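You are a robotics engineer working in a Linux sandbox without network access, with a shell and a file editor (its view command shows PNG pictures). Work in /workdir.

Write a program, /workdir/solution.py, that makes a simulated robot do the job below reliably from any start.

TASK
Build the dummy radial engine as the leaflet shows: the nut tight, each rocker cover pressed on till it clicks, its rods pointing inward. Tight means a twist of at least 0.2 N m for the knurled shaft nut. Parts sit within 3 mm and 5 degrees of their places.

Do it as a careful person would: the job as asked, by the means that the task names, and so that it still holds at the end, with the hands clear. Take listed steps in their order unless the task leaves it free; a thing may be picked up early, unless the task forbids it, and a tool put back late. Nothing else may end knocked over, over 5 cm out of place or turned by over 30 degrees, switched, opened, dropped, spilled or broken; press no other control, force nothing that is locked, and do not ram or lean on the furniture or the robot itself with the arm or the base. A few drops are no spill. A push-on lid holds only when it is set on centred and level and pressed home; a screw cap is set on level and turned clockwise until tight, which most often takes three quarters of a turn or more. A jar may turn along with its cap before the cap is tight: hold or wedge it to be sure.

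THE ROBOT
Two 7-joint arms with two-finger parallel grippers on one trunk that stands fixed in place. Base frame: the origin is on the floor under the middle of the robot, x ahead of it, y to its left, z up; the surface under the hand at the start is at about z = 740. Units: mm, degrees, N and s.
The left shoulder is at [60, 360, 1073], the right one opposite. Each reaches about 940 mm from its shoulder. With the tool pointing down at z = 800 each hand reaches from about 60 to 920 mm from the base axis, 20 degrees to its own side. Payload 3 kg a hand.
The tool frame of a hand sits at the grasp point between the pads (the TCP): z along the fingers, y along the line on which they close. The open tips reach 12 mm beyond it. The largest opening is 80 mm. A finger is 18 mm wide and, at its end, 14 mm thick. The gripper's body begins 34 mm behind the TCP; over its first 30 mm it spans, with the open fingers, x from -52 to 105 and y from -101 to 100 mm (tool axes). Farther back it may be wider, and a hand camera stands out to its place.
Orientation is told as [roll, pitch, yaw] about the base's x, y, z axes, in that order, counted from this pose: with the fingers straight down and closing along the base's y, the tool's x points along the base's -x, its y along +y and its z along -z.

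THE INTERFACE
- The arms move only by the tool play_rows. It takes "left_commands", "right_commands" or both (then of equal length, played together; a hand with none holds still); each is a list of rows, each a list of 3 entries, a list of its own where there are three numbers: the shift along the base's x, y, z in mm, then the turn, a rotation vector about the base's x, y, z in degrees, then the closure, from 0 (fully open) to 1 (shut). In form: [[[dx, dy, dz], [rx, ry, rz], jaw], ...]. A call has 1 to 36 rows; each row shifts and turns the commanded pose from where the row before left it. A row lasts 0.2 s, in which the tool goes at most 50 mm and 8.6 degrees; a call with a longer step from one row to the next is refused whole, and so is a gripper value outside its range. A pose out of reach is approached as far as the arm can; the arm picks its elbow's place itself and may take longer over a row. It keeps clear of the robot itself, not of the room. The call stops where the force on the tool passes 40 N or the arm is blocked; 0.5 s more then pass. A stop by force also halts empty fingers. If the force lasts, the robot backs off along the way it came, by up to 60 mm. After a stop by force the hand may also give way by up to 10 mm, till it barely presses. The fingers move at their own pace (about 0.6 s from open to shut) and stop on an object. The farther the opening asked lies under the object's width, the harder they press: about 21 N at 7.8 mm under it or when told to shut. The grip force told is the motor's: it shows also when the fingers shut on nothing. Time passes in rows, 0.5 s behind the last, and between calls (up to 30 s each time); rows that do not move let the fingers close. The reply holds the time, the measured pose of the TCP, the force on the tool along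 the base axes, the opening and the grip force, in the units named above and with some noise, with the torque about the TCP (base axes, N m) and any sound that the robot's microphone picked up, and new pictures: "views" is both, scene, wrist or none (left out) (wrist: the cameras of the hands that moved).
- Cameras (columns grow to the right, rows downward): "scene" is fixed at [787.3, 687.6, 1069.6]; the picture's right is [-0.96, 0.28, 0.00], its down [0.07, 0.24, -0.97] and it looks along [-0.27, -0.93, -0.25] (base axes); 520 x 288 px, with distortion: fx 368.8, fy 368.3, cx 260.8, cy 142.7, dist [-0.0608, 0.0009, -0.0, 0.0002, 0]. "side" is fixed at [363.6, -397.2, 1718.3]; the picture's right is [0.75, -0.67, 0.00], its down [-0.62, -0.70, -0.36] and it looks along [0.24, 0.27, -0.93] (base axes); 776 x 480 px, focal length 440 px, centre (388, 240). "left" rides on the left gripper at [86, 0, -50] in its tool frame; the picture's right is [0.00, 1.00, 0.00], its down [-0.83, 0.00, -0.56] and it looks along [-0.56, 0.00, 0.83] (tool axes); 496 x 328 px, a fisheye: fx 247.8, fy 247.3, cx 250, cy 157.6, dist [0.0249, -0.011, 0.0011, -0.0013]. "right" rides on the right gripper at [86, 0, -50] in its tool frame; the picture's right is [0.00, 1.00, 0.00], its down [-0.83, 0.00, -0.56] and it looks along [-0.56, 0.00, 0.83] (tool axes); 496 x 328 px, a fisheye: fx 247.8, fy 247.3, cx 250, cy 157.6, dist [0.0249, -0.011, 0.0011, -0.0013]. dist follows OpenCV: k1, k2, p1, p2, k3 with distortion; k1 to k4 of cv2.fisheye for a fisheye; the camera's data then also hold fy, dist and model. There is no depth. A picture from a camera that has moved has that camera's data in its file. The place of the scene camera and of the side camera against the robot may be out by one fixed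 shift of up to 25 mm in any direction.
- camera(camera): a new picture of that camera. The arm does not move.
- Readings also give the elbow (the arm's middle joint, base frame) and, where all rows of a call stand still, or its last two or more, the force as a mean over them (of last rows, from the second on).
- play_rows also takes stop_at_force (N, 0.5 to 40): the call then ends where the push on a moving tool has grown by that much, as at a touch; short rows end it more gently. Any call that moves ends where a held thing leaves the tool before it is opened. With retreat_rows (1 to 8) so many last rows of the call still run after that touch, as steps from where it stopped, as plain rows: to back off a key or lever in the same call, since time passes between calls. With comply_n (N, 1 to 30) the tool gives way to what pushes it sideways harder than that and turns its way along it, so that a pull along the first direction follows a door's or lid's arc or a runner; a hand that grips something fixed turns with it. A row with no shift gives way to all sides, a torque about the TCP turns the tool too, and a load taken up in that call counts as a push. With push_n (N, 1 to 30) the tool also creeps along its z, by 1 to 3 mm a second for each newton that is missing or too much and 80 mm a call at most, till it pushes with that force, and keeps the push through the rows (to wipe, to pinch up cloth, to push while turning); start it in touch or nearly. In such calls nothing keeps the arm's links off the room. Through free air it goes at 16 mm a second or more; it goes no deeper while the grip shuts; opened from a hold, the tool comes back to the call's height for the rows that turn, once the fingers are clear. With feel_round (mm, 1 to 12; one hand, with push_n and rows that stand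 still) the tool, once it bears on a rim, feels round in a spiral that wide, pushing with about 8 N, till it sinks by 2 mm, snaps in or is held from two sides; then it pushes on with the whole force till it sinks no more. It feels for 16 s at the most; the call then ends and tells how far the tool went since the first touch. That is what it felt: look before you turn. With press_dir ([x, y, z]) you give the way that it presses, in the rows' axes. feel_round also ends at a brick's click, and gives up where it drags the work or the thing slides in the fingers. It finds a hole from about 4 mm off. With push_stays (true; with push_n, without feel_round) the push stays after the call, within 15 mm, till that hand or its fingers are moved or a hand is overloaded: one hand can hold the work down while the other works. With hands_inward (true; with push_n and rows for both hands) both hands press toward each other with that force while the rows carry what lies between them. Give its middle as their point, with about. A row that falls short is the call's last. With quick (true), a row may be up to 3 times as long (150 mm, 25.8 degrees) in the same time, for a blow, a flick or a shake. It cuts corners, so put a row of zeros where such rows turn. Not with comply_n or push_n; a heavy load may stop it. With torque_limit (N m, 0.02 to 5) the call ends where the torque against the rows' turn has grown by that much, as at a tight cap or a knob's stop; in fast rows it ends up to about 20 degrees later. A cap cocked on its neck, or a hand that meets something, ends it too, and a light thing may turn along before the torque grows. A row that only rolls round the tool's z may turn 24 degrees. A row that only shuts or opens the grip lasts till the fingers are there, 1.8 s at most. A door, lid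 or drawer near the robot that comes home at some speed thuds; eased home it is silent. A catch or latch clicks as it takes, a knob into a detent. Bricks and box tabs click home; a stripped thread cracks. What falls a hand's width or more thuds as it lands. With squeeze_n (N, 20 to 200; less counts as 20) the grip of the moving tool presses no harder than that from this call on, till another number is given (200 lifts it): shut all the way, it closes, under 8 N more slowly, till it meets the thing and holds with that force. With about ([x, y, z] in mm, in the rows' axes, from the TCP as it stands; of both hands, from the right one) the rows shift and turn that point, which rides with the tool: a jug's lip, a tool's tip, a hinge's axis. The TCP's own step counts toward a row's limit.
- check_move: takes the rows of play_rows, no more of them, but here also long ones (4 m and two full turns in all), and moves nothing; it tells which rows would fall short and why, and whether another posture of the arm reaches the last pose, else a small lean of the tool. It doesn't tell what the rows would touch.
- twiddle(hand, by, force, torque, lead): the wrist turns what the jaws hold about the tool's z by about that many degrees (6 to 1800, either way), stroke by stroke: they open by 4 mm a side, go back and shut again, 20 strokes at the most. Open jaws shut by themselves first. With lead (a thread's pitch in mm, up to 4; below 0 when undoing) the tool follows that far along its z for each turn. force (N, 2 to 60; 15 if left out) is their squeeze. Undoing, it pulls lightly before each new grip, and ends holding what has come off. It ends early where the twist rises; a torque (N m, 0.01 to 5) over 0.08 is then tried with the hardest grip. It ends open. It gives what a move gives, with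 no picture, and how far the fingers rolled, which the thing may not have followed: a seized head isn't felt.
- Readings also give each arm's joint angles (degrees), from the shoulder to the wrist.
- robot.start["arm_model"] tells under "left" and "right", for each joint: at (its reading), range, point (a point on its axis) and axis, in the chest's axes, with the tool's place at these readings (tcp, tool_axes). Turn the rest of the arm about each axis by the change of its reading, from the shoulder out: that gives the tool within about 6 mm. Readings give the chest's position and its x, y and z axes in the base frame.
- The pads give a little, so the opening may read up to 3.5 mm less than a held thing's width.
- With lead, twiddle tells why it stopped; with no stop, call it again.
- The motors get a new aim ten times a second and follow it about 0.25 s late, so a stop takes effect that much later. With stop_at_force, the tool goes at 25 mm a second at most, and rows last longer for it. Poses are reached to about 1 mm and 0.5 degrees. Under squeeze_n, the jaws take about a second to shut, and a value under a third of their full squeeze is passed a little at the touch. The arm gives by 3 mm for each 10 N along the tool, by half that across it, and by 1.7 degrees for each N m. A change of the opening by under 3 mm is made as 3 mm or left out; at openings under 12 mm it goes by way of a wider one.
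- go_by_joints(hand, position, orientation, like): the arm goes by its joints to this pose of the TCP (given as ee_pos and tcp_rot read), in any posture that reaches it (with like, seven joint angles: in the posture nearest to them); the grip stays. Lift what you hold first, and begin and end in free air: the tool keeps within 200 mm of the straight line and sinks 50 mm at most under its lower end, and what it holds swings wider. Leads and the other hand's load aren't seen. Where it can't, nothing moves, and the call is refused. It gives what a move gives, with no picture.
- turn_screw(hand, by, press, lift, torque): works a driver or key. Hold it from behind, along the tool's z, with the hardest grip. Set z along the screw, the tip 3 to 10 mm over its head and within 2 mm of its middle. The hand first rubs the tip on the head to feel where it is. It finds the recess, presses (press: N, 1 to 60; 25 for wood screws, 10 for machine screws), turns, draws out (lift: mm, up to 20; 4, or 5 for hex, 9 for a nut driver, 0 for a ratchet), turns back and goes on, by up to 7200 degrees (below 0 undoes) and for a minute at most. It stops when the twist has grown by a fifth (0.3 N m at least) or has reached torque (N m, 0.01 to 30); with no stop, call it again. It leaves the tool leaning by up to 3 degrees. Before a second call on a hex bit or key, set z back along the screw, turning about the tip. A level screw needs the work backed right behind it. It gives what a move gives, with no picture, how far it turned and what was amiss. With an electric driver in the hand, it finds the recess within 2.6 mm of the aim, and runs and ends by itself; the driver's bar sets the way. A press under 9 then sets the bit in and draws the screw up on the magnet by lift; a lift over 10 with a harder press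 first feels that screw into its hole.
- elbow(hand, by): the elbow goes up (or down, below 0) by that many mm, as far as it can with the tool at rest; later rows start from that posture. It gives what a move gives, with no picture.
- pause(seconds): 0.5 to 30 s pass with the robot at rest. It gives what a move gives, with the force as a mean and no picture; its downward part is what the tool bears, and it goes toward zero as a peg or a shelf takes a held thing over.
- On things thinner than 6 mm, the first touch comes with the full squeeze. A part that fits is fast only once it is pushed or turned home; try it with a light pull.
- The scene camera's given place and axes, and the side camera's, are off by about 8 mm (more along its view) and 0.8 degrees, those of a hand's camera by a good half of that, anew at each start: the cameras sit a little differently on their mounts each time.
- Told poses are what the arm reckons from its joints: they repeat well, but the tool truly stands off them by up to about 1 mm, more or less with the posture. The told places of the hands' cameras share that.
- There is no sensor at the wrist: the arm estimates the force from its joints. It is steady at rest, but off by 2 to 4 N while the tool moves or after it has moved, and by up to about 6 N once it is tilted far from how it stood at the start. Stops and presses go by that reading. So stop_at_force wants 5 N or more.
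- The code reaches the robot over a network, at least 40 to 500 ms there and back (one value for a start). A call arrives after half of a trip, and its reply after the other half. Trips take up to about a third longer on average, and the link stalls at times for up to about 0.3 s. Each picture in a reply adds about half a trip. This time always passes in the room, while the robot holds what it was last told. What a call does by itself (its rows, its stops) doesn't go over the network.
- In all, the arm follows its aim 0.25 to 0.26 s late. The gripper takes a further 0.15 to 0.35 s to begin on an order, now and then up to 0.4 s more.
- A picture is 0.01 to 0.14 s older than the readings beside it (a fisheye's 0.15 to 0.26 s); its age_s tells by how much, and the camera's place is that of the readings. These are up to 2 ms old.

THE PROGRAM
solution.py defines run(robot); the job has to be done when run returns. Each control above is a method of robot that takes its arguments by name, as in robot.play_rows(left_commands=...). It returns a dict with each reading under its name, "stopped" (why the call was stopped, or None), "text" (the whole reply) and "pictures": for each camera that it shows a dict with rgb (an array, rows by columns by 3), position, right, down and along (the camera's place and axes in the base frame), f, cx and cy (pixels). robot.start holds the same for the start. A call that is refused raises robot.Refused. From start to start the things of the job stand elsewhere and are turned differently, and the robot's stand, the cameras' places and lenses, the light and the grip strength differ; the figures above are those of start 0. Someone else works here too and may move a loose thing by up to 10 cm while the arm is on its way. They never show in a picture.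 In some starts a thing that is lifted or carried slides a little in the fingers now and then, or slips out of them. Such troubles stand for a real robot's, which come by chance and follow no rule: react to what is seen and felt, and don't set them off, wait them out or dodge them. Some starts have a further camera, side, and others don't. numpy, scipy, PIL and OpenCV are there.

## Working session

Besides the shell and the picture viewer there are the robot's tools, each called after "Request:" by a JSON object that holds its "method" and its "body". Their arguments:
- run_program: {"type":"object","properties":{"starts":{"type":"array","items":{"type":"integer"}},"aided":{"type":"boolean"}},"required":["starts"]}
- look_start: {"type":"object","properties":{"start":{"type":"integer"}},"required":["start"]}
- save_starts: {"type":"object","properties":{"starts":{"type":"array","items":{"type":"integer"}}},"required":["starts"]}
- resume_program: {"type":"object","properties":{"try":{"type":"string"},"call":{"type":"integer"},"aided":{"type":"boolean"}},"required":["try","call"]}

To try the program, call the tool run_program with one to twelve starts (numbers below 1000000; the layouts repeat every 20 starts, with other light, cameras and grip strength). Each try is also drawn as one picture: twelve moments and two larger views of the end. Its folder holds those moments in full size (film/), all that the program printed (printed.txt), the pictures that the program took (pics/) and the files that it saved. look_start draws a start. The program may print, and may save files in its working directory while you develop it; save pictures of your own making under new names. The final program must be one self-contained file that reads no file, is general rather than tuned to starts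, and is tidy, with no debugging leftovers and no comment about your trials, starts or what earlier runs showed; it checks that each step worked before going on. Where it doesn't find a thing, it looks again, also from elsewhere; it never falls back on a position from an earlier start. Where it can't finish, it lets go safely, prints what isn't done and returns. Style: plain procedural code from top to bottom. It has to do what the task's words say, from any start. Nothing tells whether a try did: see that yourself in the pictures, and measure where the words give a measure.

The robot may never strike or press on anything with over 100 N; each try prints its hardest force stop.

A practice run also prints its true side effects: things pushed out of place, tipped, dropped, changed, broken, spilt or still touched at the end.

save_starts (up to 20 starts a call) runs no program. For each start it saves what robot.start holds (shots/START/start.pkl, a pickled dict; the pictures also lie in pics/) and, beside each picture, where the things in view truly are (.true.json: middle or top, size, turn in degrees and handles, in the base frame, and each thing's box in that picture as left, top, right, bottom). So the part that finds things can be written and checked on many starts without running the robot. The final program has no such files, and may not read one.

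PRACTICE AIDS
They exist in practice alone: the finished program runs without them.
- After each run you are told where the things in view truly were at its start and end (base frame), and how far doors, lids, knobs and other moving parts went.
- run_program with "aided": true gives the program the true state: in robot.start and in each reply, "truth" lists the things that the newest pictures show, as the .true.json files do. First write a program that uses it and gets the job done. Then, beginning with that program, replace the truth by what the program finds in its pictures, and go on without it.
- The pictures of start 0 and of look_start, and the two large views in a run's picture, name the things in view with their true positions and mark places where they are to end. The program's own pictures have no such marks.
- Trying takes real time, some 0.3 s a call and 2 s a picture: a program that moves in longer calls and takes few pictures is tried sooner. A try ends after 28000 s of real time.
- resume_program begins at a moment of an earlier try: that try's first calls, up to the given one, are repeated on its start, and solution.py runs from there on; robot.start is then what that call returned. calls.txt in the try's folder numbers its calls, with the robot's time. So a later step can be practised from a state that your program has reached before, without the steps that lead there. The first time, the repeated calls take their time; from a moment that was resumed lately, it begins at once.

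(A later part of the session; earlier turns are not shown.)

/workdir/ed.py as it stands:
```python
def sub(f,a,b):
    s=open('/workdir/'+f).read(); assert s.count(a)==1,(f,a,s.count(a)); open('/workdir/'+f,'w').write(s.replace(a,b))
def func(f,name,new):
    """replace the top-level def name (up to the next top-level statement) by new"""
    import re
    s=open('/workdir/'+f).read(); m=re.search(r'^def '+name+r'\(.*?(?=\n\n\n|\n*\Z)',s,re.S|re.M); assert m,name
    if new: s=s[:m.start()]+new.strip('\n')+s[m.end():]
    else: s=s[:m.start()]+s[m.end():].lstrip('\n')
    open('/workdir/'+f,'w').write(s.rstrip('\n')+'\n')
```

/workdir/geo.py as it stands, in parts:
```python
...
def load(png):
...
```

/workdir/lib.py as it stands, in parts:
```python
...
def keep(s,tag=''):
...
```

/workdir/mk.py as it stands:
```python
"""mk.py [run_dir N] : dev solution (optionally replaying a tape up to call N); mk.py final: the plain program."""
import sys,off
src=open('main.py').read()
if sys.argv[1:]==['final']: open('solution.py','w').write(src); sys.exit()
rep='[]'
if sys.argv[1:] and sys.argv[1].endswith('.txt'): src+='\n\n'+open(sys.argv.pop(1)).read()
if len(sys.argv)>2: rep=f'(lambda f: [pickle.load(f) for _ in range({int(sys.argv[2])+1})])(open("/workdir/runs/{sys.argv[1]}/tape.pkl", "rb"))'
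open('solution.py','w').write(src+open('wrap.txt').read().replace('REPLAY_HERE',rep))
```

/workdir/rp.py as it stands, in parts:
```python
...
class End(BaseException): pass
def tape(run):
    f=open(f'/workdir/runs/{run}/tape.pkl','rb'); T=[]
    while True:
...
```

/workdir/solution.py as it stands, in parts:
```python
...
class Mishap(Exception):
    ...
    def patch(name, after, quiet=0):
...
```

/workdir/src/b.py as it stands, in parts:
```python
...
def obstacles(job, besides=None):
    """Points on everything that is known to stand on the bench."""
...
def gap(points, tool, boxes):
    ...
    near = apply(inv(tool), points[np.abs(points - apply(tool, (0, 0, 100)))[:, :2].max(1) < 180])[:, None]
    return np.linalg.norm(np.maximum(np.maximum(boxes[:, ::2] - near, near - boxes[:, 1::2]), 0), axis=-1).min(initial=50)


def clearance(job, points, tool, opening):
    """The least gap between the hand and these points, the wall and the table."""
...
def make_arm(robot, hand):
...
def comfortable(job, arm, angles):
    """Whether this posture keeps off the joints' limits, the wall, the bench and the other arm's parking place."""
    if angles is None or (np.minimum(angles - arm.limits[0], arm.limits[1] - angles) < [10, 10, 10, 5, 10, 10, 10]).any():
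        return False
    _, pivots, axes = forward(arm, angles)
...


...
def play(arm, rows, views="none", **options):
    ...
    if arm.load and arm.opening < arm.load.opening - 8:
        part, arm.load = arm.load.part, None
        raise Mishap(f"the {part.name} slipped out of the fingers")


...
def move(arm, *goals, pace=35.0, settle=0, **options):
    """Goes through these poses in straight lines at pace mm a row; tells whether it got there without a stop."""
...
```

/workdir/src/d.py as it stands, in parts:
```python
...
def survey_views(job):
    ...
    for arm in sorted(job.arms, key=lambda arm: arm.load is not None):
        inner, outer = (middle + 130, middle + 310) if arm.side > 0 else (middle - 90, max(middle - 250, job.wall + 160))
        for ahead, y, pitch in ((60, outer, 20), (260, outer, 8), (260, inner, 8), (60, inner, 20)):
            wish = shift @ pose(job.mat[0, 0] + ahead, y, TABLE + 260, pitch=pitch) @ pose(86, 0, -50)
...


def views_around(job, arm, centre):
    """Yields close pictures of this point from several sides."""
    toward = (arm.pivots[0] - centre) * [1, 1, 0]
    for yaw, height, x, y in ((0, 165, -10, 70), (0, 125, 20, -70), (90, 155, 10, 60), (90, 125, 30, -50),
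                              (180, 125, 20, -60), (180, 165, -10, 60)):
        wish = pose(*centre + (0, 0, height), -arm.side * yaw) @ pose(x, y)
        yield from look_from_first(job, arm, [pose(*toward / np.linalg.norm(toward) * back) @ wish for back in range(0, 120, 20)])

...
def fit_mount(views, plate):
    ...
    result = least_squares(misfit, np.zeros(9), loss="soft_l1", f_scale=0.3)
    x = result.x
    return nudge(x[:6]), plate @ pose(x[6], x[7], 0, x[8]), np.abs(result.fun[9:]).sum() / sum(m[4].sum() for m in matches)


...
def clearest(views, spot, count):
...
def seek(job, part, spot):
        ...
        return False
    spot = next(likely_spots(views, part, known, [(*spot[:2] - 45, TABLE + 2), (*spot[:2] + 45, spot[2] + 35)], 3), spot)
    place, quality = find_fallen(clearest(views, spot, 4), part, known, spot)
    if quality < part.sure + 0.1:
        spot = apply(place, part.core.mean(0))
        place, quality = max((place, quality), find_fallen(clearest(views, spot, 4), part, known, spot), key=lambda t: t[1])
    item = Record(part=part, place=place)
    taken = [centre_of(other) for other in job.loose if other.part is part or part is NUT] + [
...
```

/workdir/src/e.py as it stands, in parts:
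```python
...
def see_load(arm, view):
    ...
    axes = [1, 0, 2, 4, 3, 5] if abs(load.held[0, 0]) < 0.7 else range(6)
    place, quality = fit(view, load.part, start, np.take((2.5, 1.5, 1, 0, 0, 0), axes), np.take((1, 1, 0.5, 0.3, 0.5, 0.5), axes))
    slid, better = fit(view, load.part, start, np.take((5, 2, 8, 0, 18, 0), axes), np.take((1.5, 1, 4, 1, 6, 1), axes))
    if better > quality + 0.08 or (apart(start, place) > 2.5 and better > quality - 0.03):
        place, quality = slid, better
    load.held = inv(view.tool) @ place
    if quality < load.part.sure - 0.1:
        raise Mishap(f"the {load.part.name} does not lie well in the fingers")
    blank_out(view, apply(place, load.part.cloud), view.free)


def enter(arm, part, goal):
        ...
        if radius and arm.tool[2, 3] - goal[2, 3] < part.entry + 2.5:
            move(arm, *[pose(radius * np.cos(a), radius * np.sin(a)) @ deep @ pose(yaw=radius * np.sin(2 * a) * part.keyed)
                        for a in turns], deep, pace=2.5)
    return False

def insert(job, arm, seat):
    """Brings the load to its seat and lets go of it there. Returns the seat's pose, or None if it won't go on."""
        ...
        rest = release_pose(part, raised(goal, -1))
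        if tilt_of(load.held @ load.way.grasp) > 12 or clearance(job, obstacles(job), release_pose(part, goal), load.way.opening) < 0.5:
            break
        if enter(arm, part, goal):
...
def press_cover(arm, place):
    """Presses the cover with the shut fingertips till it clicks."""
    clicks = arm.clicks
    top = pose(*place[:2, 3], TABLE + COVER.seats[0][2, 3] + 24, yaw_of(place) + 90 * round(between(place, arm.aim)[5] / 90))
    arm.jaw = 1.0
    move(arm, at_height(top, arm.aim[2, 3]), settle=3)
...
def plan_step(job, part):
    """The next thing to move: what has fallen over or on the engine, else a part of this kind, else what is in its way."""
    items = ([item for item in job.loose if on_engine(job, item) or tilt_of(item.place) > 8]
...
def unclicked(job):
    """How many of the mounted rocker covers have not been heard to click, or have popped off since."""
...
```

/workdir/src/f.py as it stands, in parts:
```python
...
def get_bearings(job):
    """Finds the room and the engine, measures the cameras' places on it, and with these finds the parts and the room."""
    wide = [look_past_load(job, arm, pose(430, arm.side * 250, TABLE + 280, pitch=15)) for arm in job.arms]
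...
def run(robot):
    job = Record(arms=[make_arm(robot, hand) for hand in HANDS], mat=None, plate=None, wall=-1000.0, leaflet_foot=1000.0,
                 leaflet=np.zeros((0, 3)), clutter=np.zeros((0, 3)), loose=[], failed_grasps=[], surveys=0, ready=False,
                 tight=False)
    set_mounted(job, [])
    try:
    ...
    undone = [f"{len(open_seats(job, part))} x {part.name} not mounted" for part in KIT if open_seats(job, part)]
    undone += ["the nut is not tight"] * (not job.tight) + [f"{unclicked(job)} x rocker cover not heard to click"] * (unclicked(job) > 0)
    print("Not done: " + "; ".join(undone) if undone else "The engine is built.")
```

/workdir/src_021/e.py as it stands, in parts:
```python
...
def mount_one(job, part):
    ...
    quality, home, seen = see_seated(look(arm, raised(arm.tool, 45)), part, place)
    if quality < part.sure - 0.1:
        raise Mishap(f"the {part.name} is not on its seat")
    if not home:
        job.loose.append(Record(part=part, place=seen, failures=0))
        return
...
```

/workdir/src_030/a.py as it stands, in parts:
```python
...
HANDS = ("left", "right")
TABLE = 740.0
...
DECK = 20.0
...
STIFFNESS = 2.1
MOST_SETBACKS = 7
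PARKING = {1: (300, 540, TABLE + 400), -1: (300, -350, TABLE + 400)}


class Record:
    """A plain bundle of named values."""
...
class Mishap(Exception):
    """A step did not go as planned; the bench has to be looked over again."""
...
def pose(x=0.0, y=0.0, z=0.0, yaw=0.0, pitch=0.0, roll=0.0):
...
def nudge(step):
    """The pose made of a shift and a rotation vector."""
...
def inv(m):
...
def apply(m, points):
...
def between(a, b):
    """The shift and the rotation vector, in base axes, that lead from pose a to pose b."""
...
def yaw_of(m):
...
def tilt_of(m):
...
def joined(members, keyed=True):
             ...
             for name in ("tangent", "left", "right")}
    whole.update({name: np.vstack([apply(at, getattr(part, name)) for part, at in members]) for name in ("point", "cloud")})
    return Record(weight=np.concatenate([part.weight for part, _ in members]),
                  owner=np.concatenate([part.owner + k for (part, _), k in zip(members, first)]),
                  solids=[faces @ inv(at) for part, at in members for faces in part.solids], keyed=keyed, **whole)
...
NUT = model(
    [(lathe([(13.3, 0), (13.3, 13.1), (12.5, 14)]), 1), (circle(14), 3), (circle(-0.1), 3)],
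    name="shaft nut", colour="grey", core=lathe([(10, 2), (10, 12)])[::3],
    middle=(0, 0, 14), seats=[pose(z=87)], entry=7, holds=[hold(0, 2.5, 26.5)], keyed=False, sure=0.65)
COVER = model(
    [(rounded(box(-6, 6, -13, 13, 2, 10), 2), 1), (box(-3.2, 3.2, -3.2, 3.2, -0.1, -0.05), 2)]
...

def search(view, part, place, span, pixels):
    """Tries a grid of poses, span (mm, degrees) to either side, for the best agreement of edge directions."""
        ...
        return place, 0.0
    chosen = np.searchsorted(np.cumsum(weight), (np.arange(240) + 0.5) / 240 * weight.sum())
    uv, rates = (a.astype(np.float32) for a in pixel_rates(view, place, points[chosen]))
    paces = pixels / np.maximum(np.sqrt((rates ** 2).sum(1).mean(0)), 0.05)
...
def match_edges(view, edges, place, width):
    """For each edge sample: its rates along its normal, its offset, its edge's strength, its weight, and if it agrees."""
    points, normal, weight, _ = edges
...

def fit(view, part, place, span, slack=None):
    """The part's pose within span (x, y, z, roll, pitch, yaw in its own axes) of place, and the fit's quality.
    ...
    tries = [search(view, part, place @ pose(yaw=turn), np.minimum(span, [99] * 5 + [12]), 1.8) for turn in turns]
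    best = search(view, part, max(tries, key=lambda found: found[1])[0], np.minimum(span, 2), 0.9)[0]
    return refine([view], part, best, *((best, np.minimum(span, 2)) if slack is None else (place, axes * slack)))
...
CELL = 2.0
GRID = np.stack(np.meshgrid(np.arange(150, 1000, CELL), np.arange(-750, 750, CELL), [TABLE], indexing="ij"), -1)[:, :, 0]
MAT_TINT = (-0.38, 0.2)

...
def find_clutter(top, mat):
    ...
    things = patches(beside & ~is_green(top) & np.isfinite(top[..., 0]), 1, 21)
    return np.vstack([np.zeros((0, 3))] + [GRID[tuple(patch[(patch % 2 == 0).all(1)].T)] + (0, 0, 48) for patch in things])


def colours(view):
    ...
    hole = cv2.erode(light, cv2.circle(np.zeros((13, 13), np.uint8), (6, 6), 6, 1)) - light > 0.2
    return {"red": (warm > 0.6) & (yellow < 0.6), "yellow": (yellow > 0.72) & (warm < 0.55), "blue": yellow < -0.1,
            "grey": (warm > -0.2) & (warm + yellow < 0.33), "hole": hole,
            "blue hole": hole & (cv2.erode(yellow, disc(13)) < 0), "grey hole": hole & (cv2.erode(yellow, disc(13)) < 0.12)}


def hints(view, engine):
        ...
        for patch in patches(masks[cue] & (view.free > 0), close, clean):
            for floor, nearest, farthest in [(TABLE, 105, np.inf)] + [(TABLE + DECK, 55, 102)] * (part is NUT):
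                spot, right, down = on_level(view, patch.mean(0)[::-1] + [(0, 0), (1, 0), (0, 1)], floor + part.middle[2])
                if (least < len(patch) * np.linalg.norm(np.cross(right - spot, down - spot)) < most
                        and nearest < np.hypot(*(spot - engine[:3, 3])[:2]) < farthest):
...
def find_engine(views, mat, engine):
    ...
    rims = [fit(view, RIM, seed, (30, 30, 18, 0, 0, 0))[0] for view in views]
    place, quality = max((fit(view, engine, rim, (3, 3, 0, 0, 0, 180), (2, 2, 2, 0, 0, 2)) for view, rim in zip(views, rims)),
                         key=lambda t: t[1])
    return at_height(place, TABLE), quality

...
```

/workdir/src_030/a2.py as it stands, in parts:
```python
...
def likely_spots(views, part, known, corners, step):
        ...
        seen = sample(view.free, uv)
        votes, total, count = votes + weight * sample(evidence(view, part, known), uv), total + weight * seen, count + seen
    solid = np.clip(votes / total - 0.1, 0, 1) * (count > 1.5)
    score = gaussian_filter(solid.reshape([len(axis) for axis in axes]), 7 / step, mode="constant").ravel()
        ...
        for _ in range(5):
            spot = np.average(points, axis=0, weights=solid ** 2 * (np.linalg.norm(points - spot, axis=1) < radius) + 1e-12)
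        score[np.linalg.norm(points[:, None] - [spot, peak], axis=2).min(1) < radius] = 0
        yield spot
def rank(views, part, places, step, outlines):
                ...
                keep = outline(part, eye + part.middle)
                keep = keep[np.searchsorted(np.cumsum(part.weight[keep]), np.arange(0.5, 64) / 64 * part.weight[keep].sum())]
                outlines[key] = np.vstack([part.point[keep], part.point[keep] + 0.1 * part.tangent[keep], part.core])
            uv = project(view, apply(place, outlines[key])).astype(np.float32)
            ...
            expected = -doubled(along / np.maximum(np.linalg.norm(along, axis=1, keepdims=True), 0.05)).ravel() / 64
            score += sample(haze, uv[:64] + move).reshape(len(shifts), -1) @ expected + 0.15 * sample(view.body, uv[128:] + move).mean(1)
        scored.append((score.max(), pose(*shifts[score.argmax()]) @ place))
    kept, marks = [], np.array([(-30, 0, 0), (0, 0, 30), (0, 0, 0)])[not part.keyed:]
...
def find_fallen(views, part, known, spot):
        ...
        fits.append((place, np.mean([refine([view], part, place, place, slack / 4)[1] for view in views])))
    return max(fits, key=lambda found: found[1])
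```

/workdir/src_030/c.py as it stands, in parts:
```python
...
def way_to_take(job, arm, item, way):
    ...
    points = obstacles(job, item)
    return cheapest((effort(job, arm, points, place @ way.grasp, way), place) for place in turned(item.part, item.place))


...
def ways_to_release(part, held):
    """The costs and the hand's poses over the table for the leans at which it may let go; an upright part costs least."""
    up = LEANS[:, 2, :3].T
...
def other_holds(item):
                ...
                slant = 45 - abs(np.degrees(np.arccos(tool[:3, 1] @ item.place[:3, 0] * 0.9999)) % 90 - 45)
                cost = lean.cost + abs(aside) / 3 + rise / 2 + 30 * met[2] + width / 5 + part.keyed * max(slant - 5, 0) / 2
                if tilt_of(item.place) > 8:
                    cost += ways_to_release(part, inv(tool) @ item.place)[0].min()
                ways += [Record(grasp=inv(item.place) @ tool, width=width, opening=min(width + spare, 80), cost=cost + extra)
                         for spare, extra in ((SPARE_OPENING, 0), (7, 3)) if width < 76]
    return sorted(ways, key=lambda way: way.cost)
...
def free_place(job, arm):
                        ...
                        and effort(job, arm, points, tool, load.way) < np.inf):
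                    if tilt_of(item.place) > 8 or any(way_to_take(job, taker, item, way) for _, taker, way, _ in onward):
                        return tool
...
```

```bash
cd /workdir; cat > /tmp/e2.py <<'EOF'
import sys; sys.path.insert(0,'/workdir')
from ed import *
A,A2,B,C,D,E,F=['src/%s.py'%n for n in 'a a2 b c d e f'.split()]
sub(A,'''    whole.update({name: np.vstack([apply(at, getattr(part, name)) for part, at in members]) for name in ("point", "cloud")})
''','''    whole.update({name: np.vstack([apply(at, getattr(part, name)) for part, at in members])
                  for name in ("point", "cloud")})
''')
sub(A,'''"""For each edge sample: its rates along its normal, its offset, its edge's strength, its weight, and if it agrees."""''',
'''"""For each edge sample: its rates along its normal, its offset, strength and weight, and whether it agrees."""''')
sub(A,'''GRID = np.stack(np.meshgrid(np.arange(150, 1000, CELL), np.arange(-750, 750, CELL), [TABLE], indexing="ij"), -1)[:, :, 0]
''','''GRID = np.dstack(np.meshgrid(np.arange(150, 1000, CELL), np.arange(-750, 750, CELL), [TABLE], indexing="ij"))
''')
sub(A,'''    return np.vstack([np.zeros((0, 3))] + [GRID[tuple(patch[(patch % 2 == 0).all(1)].T)] + (0, 0, 48) for patch in things])
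''','''    cells = np.vstack([np.zeros((0, 2), int)] + things)
    return GRID[tuple(cells[(cells % 2 == 0).all(1)].T)] + (0, 0, 48)
''')
sub(A,'''    return {"red": (warm > 0.6)''','''    bluest = cv2.erode(yellow, disc(13))
    return {"red": (warm > 0.6)''')
sub(A,'''            "grey": (warm > -0.2) & (warm + yellow < 0.33), "hole": hole,
            "blue hole": hole & (cv2.erode(yellow, disc(13)) < 0), "grey hole": hole & (cv2.erode(yellow, disc(13)) < 0.12)}
''','''            "grey": (warm > -0.2) & (warm + yellow < 0.33),
            "hole": hole, "blue hole": hole & (bluest < 0), "grey hole": hole & (bluest < 0.12)}
''')
sub(A,'''            for floor, nearest, farthest in [(TABLE, 105, np.inf)] + [(TABLE + DECK, 55, 102)] * (part is NUT):
                spot, right, down = on_level(view, patch.mean(0)[::-1] + [(0, 0), (1, 0), (0, 1)], floor + part.middle[2])
''','''            pixels = patch.mean(0)[::-1] + [(0, 0), (1, 0), (0, 1)]
            for floor, nearest, farthest in [(TABLE, 105, np.inf)] + [(TABLE + DECK, 55, 102)] * (part is NUT):
                spot, right, down = on_level(view, pixels, floor + part.middle[2])
''')
sub(A,'''    place, quality = max((fit(view, engine, rim, (3, 3, 0, 0, 0, 180), (2, 2, 2, 0, 0, 2)) for view, rim in zip(views, rims)),
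                         key=lambda t: t[1])
''','''    place, quality = best_fit(fit(view, engine, rim, (3, 3, 0, 0, 0, 180), (2, 2, 2, 0, 0, 2))
                              for view, rim in zip(views, rims))
''')
sub(A,'''def fit(view, part, place, span, slack=None):''','''def best_fit(fits):
    """The (pose, quality) pair with the highest quality."""
    return max(fits, key=lambda found: found[1])


def fit(view, part, place, span, slack=None):''')
sub(A,'''max(tries, key=lambda found: found[1])[0]''','''best_fit(tries)[0]''')
sub(A2,'''    return max(fits, key=lambda found: found[1])''','''    return best_fit(fits)''')
sub(A2,'''        votes, total, count = votes + weight * sample(evidence(view, part, known), uv), total + weight * seen, count + seen
''','''        votes = votes + weight * sample(evidence(view, part, known), uv)
        total, count = total + weight * seen, count + seen
''')
sub(A2,'''            spot = np.average(points, axis=0, weights=solid ** 2 * (np.linalg.norm(points - spot, axis=1) < radius) + 1e-12)
''','''            near = np.linalg.norm(points - spot, axis=1) < radius
            spot = np.average(points, axis=0, weights=solid ** 2 * near + 1e-12)
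''')
sub(A2,'''                keep = keep[np.searchsorted(np.cumsum(part.weight[keep]), np.arange(0.5, 64) / 64 * part.weight[keep].sum())]
''','''                keep = keep[spread(part.weight[keep], 64)]
''')
sub(A,'''    chosen = np.searchsorted(np.cumsum(weight), (np.arange(240) + 0.5) / 240 * weight.sum())
''','''    chosen = spread(weight, 240)
''')
sub(A,'''def search(view, part, place, span, pixels):''','''def spread(weight, count):
    """So many indices, spread evenly by weight."""
    return np.searchsorted(np.cumsum(weight), np.arange(0.5, count) / count * weight.sum())


def search(view, part, place, span, pixels):''')
sub(A2,'''            score += sample(haze, uv[:64] + move).reshape(len(shifts), -1) @ expected + 0.15 * sample(view.body, uv[128:] + move).mean(1)
''','''            score += (sample(haze, uv[:64] + move).reshape(len(shifts), -1) @ expected
                      + 0.15 * sample(view.body, uv[128:] + move).mean(1))
''')
sub(B,'''    return np.linalg.norm(np.maximum(np.maximum(boxes[:, ::2] - near, near - boxes[:, 1::2]), 0), axis=-1).min(initial=50)
''','''    outside = np.maximum(np.maximum(boxes[:, ::2] - near, near - boxes[:, 1::2]), 0)
    return np.linalg.norm(outside, axis=-1).min(initial=50)
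''')
sub(B,'''    if angles is None or (np.minimum(angles - arm.limits[0], arm.limits[1] - angles) < [10, 10, 10, 5, 10, 10, 10]).any():
''','''    if angles is None or (np.minimum(angles - arm.limits[0], arm.limits[1] - angles) < JOINT_MARGINS).any():
''')
sub(A,'''MOST_SETBACKS = 7
''','''MOST_SETBACKS = 7
JOINT_MARGINS = (10, 10, 10, 5, 10, 10, 10)
''')
sub(C,'''    return cheapest((effort(job, arm, points, place @ way.grasp, way), place) for place in turned(item.part, item.place))
''','''    return cheapest((effort(job, arm, points, at @ way.grasp, way), at) for at in turned(item.part, item.place))
''')
sub(C,'''"""The costs and the hand's poses over the table for the leans at which it may let go; an upright part costs least."""''',
'''"""Costs and hand poses over the table for the leans at which it may let go; an upright part costs least."""''')
sub(C,'''                cost = lean.cost + abs(aside) / 3 + rise / 2 + 30 * met[2] + width / 5 + part.keyed * max(slant - 5, 0) / 2
''','''                cost = lean.cost + abs(aside) / 3 + rise / 2 + 30 * met[2] + width / 5
                cost += part.keyed * max(slant - 5, 0) / 2
''')
sub(C,'''                ways += [Record(grasp=inv(item.place) @ tool, width=width, opening=min(width + spare, 80), cost=cost + extra)
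''','''                grasp = inv(item.place) @ tool
                ways += [Record(grasp=grasp, width=width, opening=min(width + spare, 80), cost=cost + extra)
''')
sub(C,'''any(way_to_take(job, taker, item, way) for _, taker, way, _ in onward):''','''any(way_to_take(job, who, item, way) for _, who, way, _ in onward):''')
sub(D,'''        inner, outer = (middle + 130, middle + 310) if arm.side > 0 else (middle - 90, max(middle - 250, job.wall + 160))
''','''        inner = middle + (130 if arm.side > 0 else -90)
        outer = middle + 310 if arm.side > 0 else max(middle - 250, job.wall + 160)
''')
sub(D,'''    toward = (arm.pivots[0] - centre) * [1, 1, 0]
''','''    toward = (arm.pivots[0] - centre) * [1, 1, 0]
    toward /= np.linalg.norm(toward)
''')
sub(D,'''[pose(*toward / np.linalg.norm(toward) * back) @ wish''','''[pose(*toward * back) @ wish''')
sub(D,'''    x = result.x
    return nudge(x[:6]), plate @ pose(x[6], x[7], 0, x[8]), np.abs(result.fun[9:]).sum() / sum(m[4].sum() for m in matches)
''','''    x, trust = result.x, sum(match[4].sum() for match in matches)
    return nudge(x[:6]), plate @ pose(x[6], x[7], 0, x[8]), np.abs(result.fun[9:]).sum() / trust
''')
sub(D,'''    spot = next(likely_spots(views, part, known, [(*spot[:2] - 45, TABLE + 2), (*spot[:2] + 45, spot[2] + 35)], 3), spot)
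''','''    corners = [(*spot[:2] - 45, TABLE + 2), (*spot[:2] + 45, spot[2] + 35)]
    spot = next(likely_spots(views, part, known, corners, 3), spot)
''')
sub(D,'''        place, quality = max((place, quality), find_fallen(clearest(views, spot, 4), part, known, spot), key=lambda t: t[1])
''','''        place, quality = best_fit([(place, quality), find_fallen(clearest(views, spot, 4), part, known, spot)])
''')
sub(E,'''    place, quality = fit(view, load.part, start, np.take((2.5, 1.5, 1, 0, 0, 0), axes), np.take((1, 1, 0.5, 0.3, 0.5, 0.5), axes))
    slid, better = fit(view, load.part, start, np.take((5, 2, 8, 0, 18, 0), axes), np.take((1.5, 1, 4, 1, 6, 1), axes))
''','''    place, quality = fit(view, load.part, start, *np.take([(2.5, 1.5, 1, 0, 0, 0), (1, 1, 0.5, 0.3, 0.5, 0.5)], axes, 1))
    slid, better = fit(view, load.part, start, *np.take([(5, 2, 8, 0, 18, 0), (1.5, 1, 4, 1, 6, 1)], axes, 1))
'''.replace("load.part","part"))
sub(E,'''    load = arm.load
    start = view.tool @ load.held
''','''    load, part = arm.load, arm.load.part
    start = view.tool @ load.held
''')
sub(E,'''    if quality < load.part.sure - 0.1:
        raise Mishap(f"the {load.part.name} does not lie well in the fingers")
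    blank_out(view, apply(place, load.part.cloud), view.free)
''','''    if quality < part.sure - 0.1:
        raise Mishap(f"the {part.name} does not lie well in the fingers")
    blank_out(view, apply(place, part.cloud), view.free)
''')
sub(E,'''            move(arm, *[pose(radius * np.cos(a), radius * np.sin(a)) @ deep @ pose(yaw=radius * np.sin(2 * a) * part.keyed)
                        for a in turns], deep, pace=2.5)
''','''            sway = radius * np.c_[np.cos(turns), np.sin(turns), np.sin(2 * turns) * part.keyed]
            move(arm, *[pose(x, y) @ deep @ pose(yaw=yaw) for x, y, yaw in sway], deep, pace=2.5)
''')
sub(E,'''        if tilt_of(load.held @ load.way.grasp) > 12 or clearance(job, obstacles(job), release_pose(part, goal), load.way.opening) < 0.5:
''','''        room = clearance(job, obstacles(job), release_pose(part, goal), load.way.opening)
        if tilt_of(load.held @ load.way.grasp) > 12 or room < 0.5:
''')
sub(E,'''    clicks = arm.clicks
    top = pose(*place[:2, 3], TABLE + COVER.seats[0][2, 3] + 24, yaw_of(place) + 90 * round(between(place, arm.aim)[5] / 90))
''','''    clicks, yaw = arm.clicks, yaw_of(place) + 90 * round(between(place, arm.aim)[5] / 90)
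    top = pose(*place[:2, 3], TABLE + COVER.seats[0][2, 3] + 24, yaw)
''')
sub(E,'''"""The next thing to move: what has fallen over or on the engine, else a part of this kind, else what is in its way."""''',
'''"""What to move next: what has fallen over or on the engine, else a part of this kind, else what is in its way."""''')
sub(F,'''"""Finds the room and the engine, measures the cameras' places on it, and with these finds the parts and the room."""''',
'''"""Finds the room and the engine, measures the cameras' places on it, and then finds the parts."""''')
sub(F,'''    job = Record(arms=[make_arm(robot, hand) for hand in HANDS], mat=None, plate=None, wall=-1000.0, leaflet_foot=1000.0,
                 leaflet=np.zeros((0, 3)), clutter=np.zeros((0, 3)), loose=[], failed_grasps=[], surveys=0, ready=False,
                 tight=False)
''','''    job = Record(arms=[make_arm(robot, hand) for hand in HANDS], mat=None, plate=None, wall=-1000.0,
                 leaflet_foot=1000.0, leaflet=np.zeros((0, 3)), clutter=np.zeros((0, 3)), loose=[], failed_grasps=[],
                 surveys=0, ready=False, tight=False)
''')
sub(F,'''    undone += ["the nut is not tight"] * (not job.tight) + [f"{unclicked(job)} x rocker cover not heard to click"] * (unclicked(job) > 0)
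''','''    if not job.tight:
        undone.append("the nut is not tight")
    if unclicked(job) > 0:
        undone.append(f"{unclicked(job)} x rocker cover not heard to click")
''')
EOF
python3 /tmp/e2.py; awk 'length>120 {print FILENAME":"FNR": "length": "$0}' src/*.py; cat off.py rp.py
```

```text
import sys,pickle,glob,time,numpy as np,cv2,importlib.util,os
src=''.join(open(f).read()+'\n\n' for f in sorted(glob.glob('/workdir/src/*.py')))
open('/workdir/main.py','w').write(src.rstrip()+'\n')
import main
from main import *
np.set_printoptions(linewidth=200,suppress=True,precision=2)
def toview(p,mount=np.eye(4)):
    r=p['rpy']; return make_view(p,p['cam'],pose(*p['ee'],r[2],r[1],r[0]),p['opening'],mount)
def survey_set(s):
    P=pickle.load(open(glob.glob(f'/workdir/runs/00[67]_start{s}/pics.pkl')[0],'rb'))
    tr=[p for p in P if p['truth']][-1]['truth']
    return [toview(p) for p in P if p['tag']=='first'],[toview(p) for p in P if p['tag']=='survey'],[p for p in P if p['truth']][0]['truth']
def rgb(view): return np.clip(view.soft-25,0,255)[:,:,::-1].astype(np.uint8)
def draw(view,part,place,size=300,half=None,text=''):
    pts,n,w,_=seen_edges(view,part,place); uv=project(view,apply(place,pts))
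    if len(uv)<2: return np.zeros((size,size,3),np.uint8)
    c=(uv.max(0)+uv.min(0))/2; h=half or (uv.max(0)-uv.min(0)).max()/2+8; s=size/2/h
    M=np.array([[-s,0,size/2+s*c[0]],[0,-s,size/2+s*c[1]]])
    im=cv2.warpAffine((255*(rgb(view)/255.)**0.7).astype(np.uint8),M,(size,size),flags=cv2.INTER_CUBIC)
    off,st=edge_offsets(view,uv,n,1.5)
    for q,o,t in zip(uv@M[:,:2].T+M[:,2],off,st):
        cv2.circle(im,(int(q[0]*8),int(q[1]*8)),6,(0,255,255) if t>0 and abs(o)<.9 else (255,0,255),-1,cv2.LINE_AA,3)
    if text: cv2.putText(im,text,(2,13),0,0.42,(0,0,0),3); cv2.putText(im,text,(2,13),0,0.42,(255,255,255),1)
    return im
def sheet(ims,out,cols=5):
    ims=list(ims)
    while len(ims)%cols: ims.append(np.zeros_like(ims[0]))
    cv2.imwrite(out,np.vstack([np.hstack(ims[i:i+cols]) for i in range(0,len(ims),cols)]))
def topimg(top):
    g=top[...,2]; return np.nan_to_num(np.clip(np.exp(np.dstack([g-top[...,1],g,g+top[...,0]])),0,255)).astype(np.uint8)
def cell(p): return int((p[1]+750)/CELL),int((p[0]-150)/CELL)
"""Offline replay of a tape with the current source (or the run's own with own=True)."""
from off import *
import io,contextlib
class End(BaseException): pass
def tape(run):
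    f=open(f'/workdir/runs/{run}/tape.pkl','rb'); T=[]
    while True:
        try: T.append(pickle.load(f))
        except Exception: return T
def replay(run,upto=10**6,own=False):
    T=tape(run)
    class Taped:
        offline=True; Refused=KeyError; start=T[0][2]; fits=[]; n=0
        def __getattr__(s,name):
            def call(**kw):
                if name=='go_by_joints' and s.n+1<len(T) and T[s.n+1][0]==name and np.abs(np.subtract(T[s.n+1][1]['position'],kw['position'])).max()>20: raise KeyError('refused')
                s.n+=1
                if s.n>=min(len(T),upto+1) or T[s.n][0]!=name: raise End()
                return T[s.n][2]
            return call
    src=open(f'/workdir/runs/{run}/solution.py').read().split('\n\n\n_run = run')[0]+'\n' if own else open('/workdir/main.py').read()
    G={'__name__':'x'}; exec(src+open('/workdir/wrap.txt').read().replace('REPLAY_HERE','[]'),G); r=Taped(); out=io.StringIO()
    with contextlib.redirect_stdout(out):
        try: G['run'](r)
        except End: pass
    r.log=out.getvalue(); r.G=G
    return r
def fitsheet(r,sel,out='v/m1.png',size=260,cols=6):
    ims=[]
    for n,v,part,pl,q,free in r.fits:
        if sel(n,getattr(part,'name','engine'),q):
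            v.free=free; ims.append(draw(v,part,pl,size,text=f"#{n} {getattr(part,'name','engine')[:3]} {q:.2f}"))
    sheet(ims,out,cols); print(len(ims))
def pics(run,ns,out='v/m1.png',cols=3):
    T=tape(run); ims=[]
    for n in ns:
        for p in T[n][2]['pictures'].values():
            im=(255*(p['rgb'][::-1,::-1,::-1]/255.)**0.8).astype(np.uint8).copy(); cv2.putText(im,str(n),(5,18),0,0.6,(255,255,255),2); ims.append(im)
    sheet(ims,out,cols)
```

```bash
cd /workdir; export OMP_NUM_THREADS=1 OPENBLAS_NUM_THREADS=1; cat > cmp.py <<'EOF'
"""cmp.py run: replay with the current source and compare the commands with the tape's."""
from rp import *
import sys
run=sys.argv[1]; T=tape(run); worst=[0,None]
def flat(kw): 
    out=[]
    def go(v):
        if isinstance(v,(list,tuple)): [go(x) for x in v]
        elif isinstance(v,(int,float,np.floating)): out.append(float(v))
    go([kw[k] for k in sorted(kw)]); return np.array(out)
class Taped:
    Refused=KeyError; start=T[0][2]; n=0
    def __getattr__(s,name):
        def call(**kw):
            s.n+=1
            if s.n>=len(T) or T[s.n][0]!=name: print('diverged at',s.n,name); raise End()
            a,b=flat(kw),flat(T[s.n][1])
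            if a.shape!=b.shape or np.abs(a-b).max()>0.05: print('differs at',s.n,name,a.shape,b.shape, a.shape==b.shape and np.abs(a-b).max()); raise End()
            return T[s.n][2]
        return call
r=Taped(); t=time.time()
try: main.run(r)
except End: pass
print(run,'calls',r.n,'of',len(T)-1,'%.0f s'%(time.time()-t))
EOF
python3 -c "import off"; grep -c FALLEN runs/030_*/log.txt; (python3 cmp.py 030_start147 > /tmp/c1.txt 2>&1 &  sleep 3; python3 cmp.py 030_start140 > /tmp/c2.txt 2>&1; wait); cat /tmp/c1.txt /tmp/c2.txt
```

```text
runs/030_start140/log.txt:0
runs/030_start141/log.txt:0
runs/030_start145/log.txt:0
runs/030_start146/log.txt:1
runs/030_start147/log.txt:1
runs/030_start148/log.txt:1
runs/030_start149/log.txt:3
runs/030_start150/log.txt:1
Looking again: the cylinder slipped out of the fingers
The nut took a twist of 0.44 N m.
differs at 448 play_rows (8,) (112,) False
030_start147 calls 448 of 514 98 s
The nut took a twist of 0.50 N m.
The engine is built.
030_start140 calls 453 of 453 80 s
```

```bash
cd /workdir; python3 mk.py; tail -3 solution.py
```

```text
            raise
        shout(traceback.format_exc()[-600:])
    say("END cpu %.0f" % (time.process_time() - t))
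```

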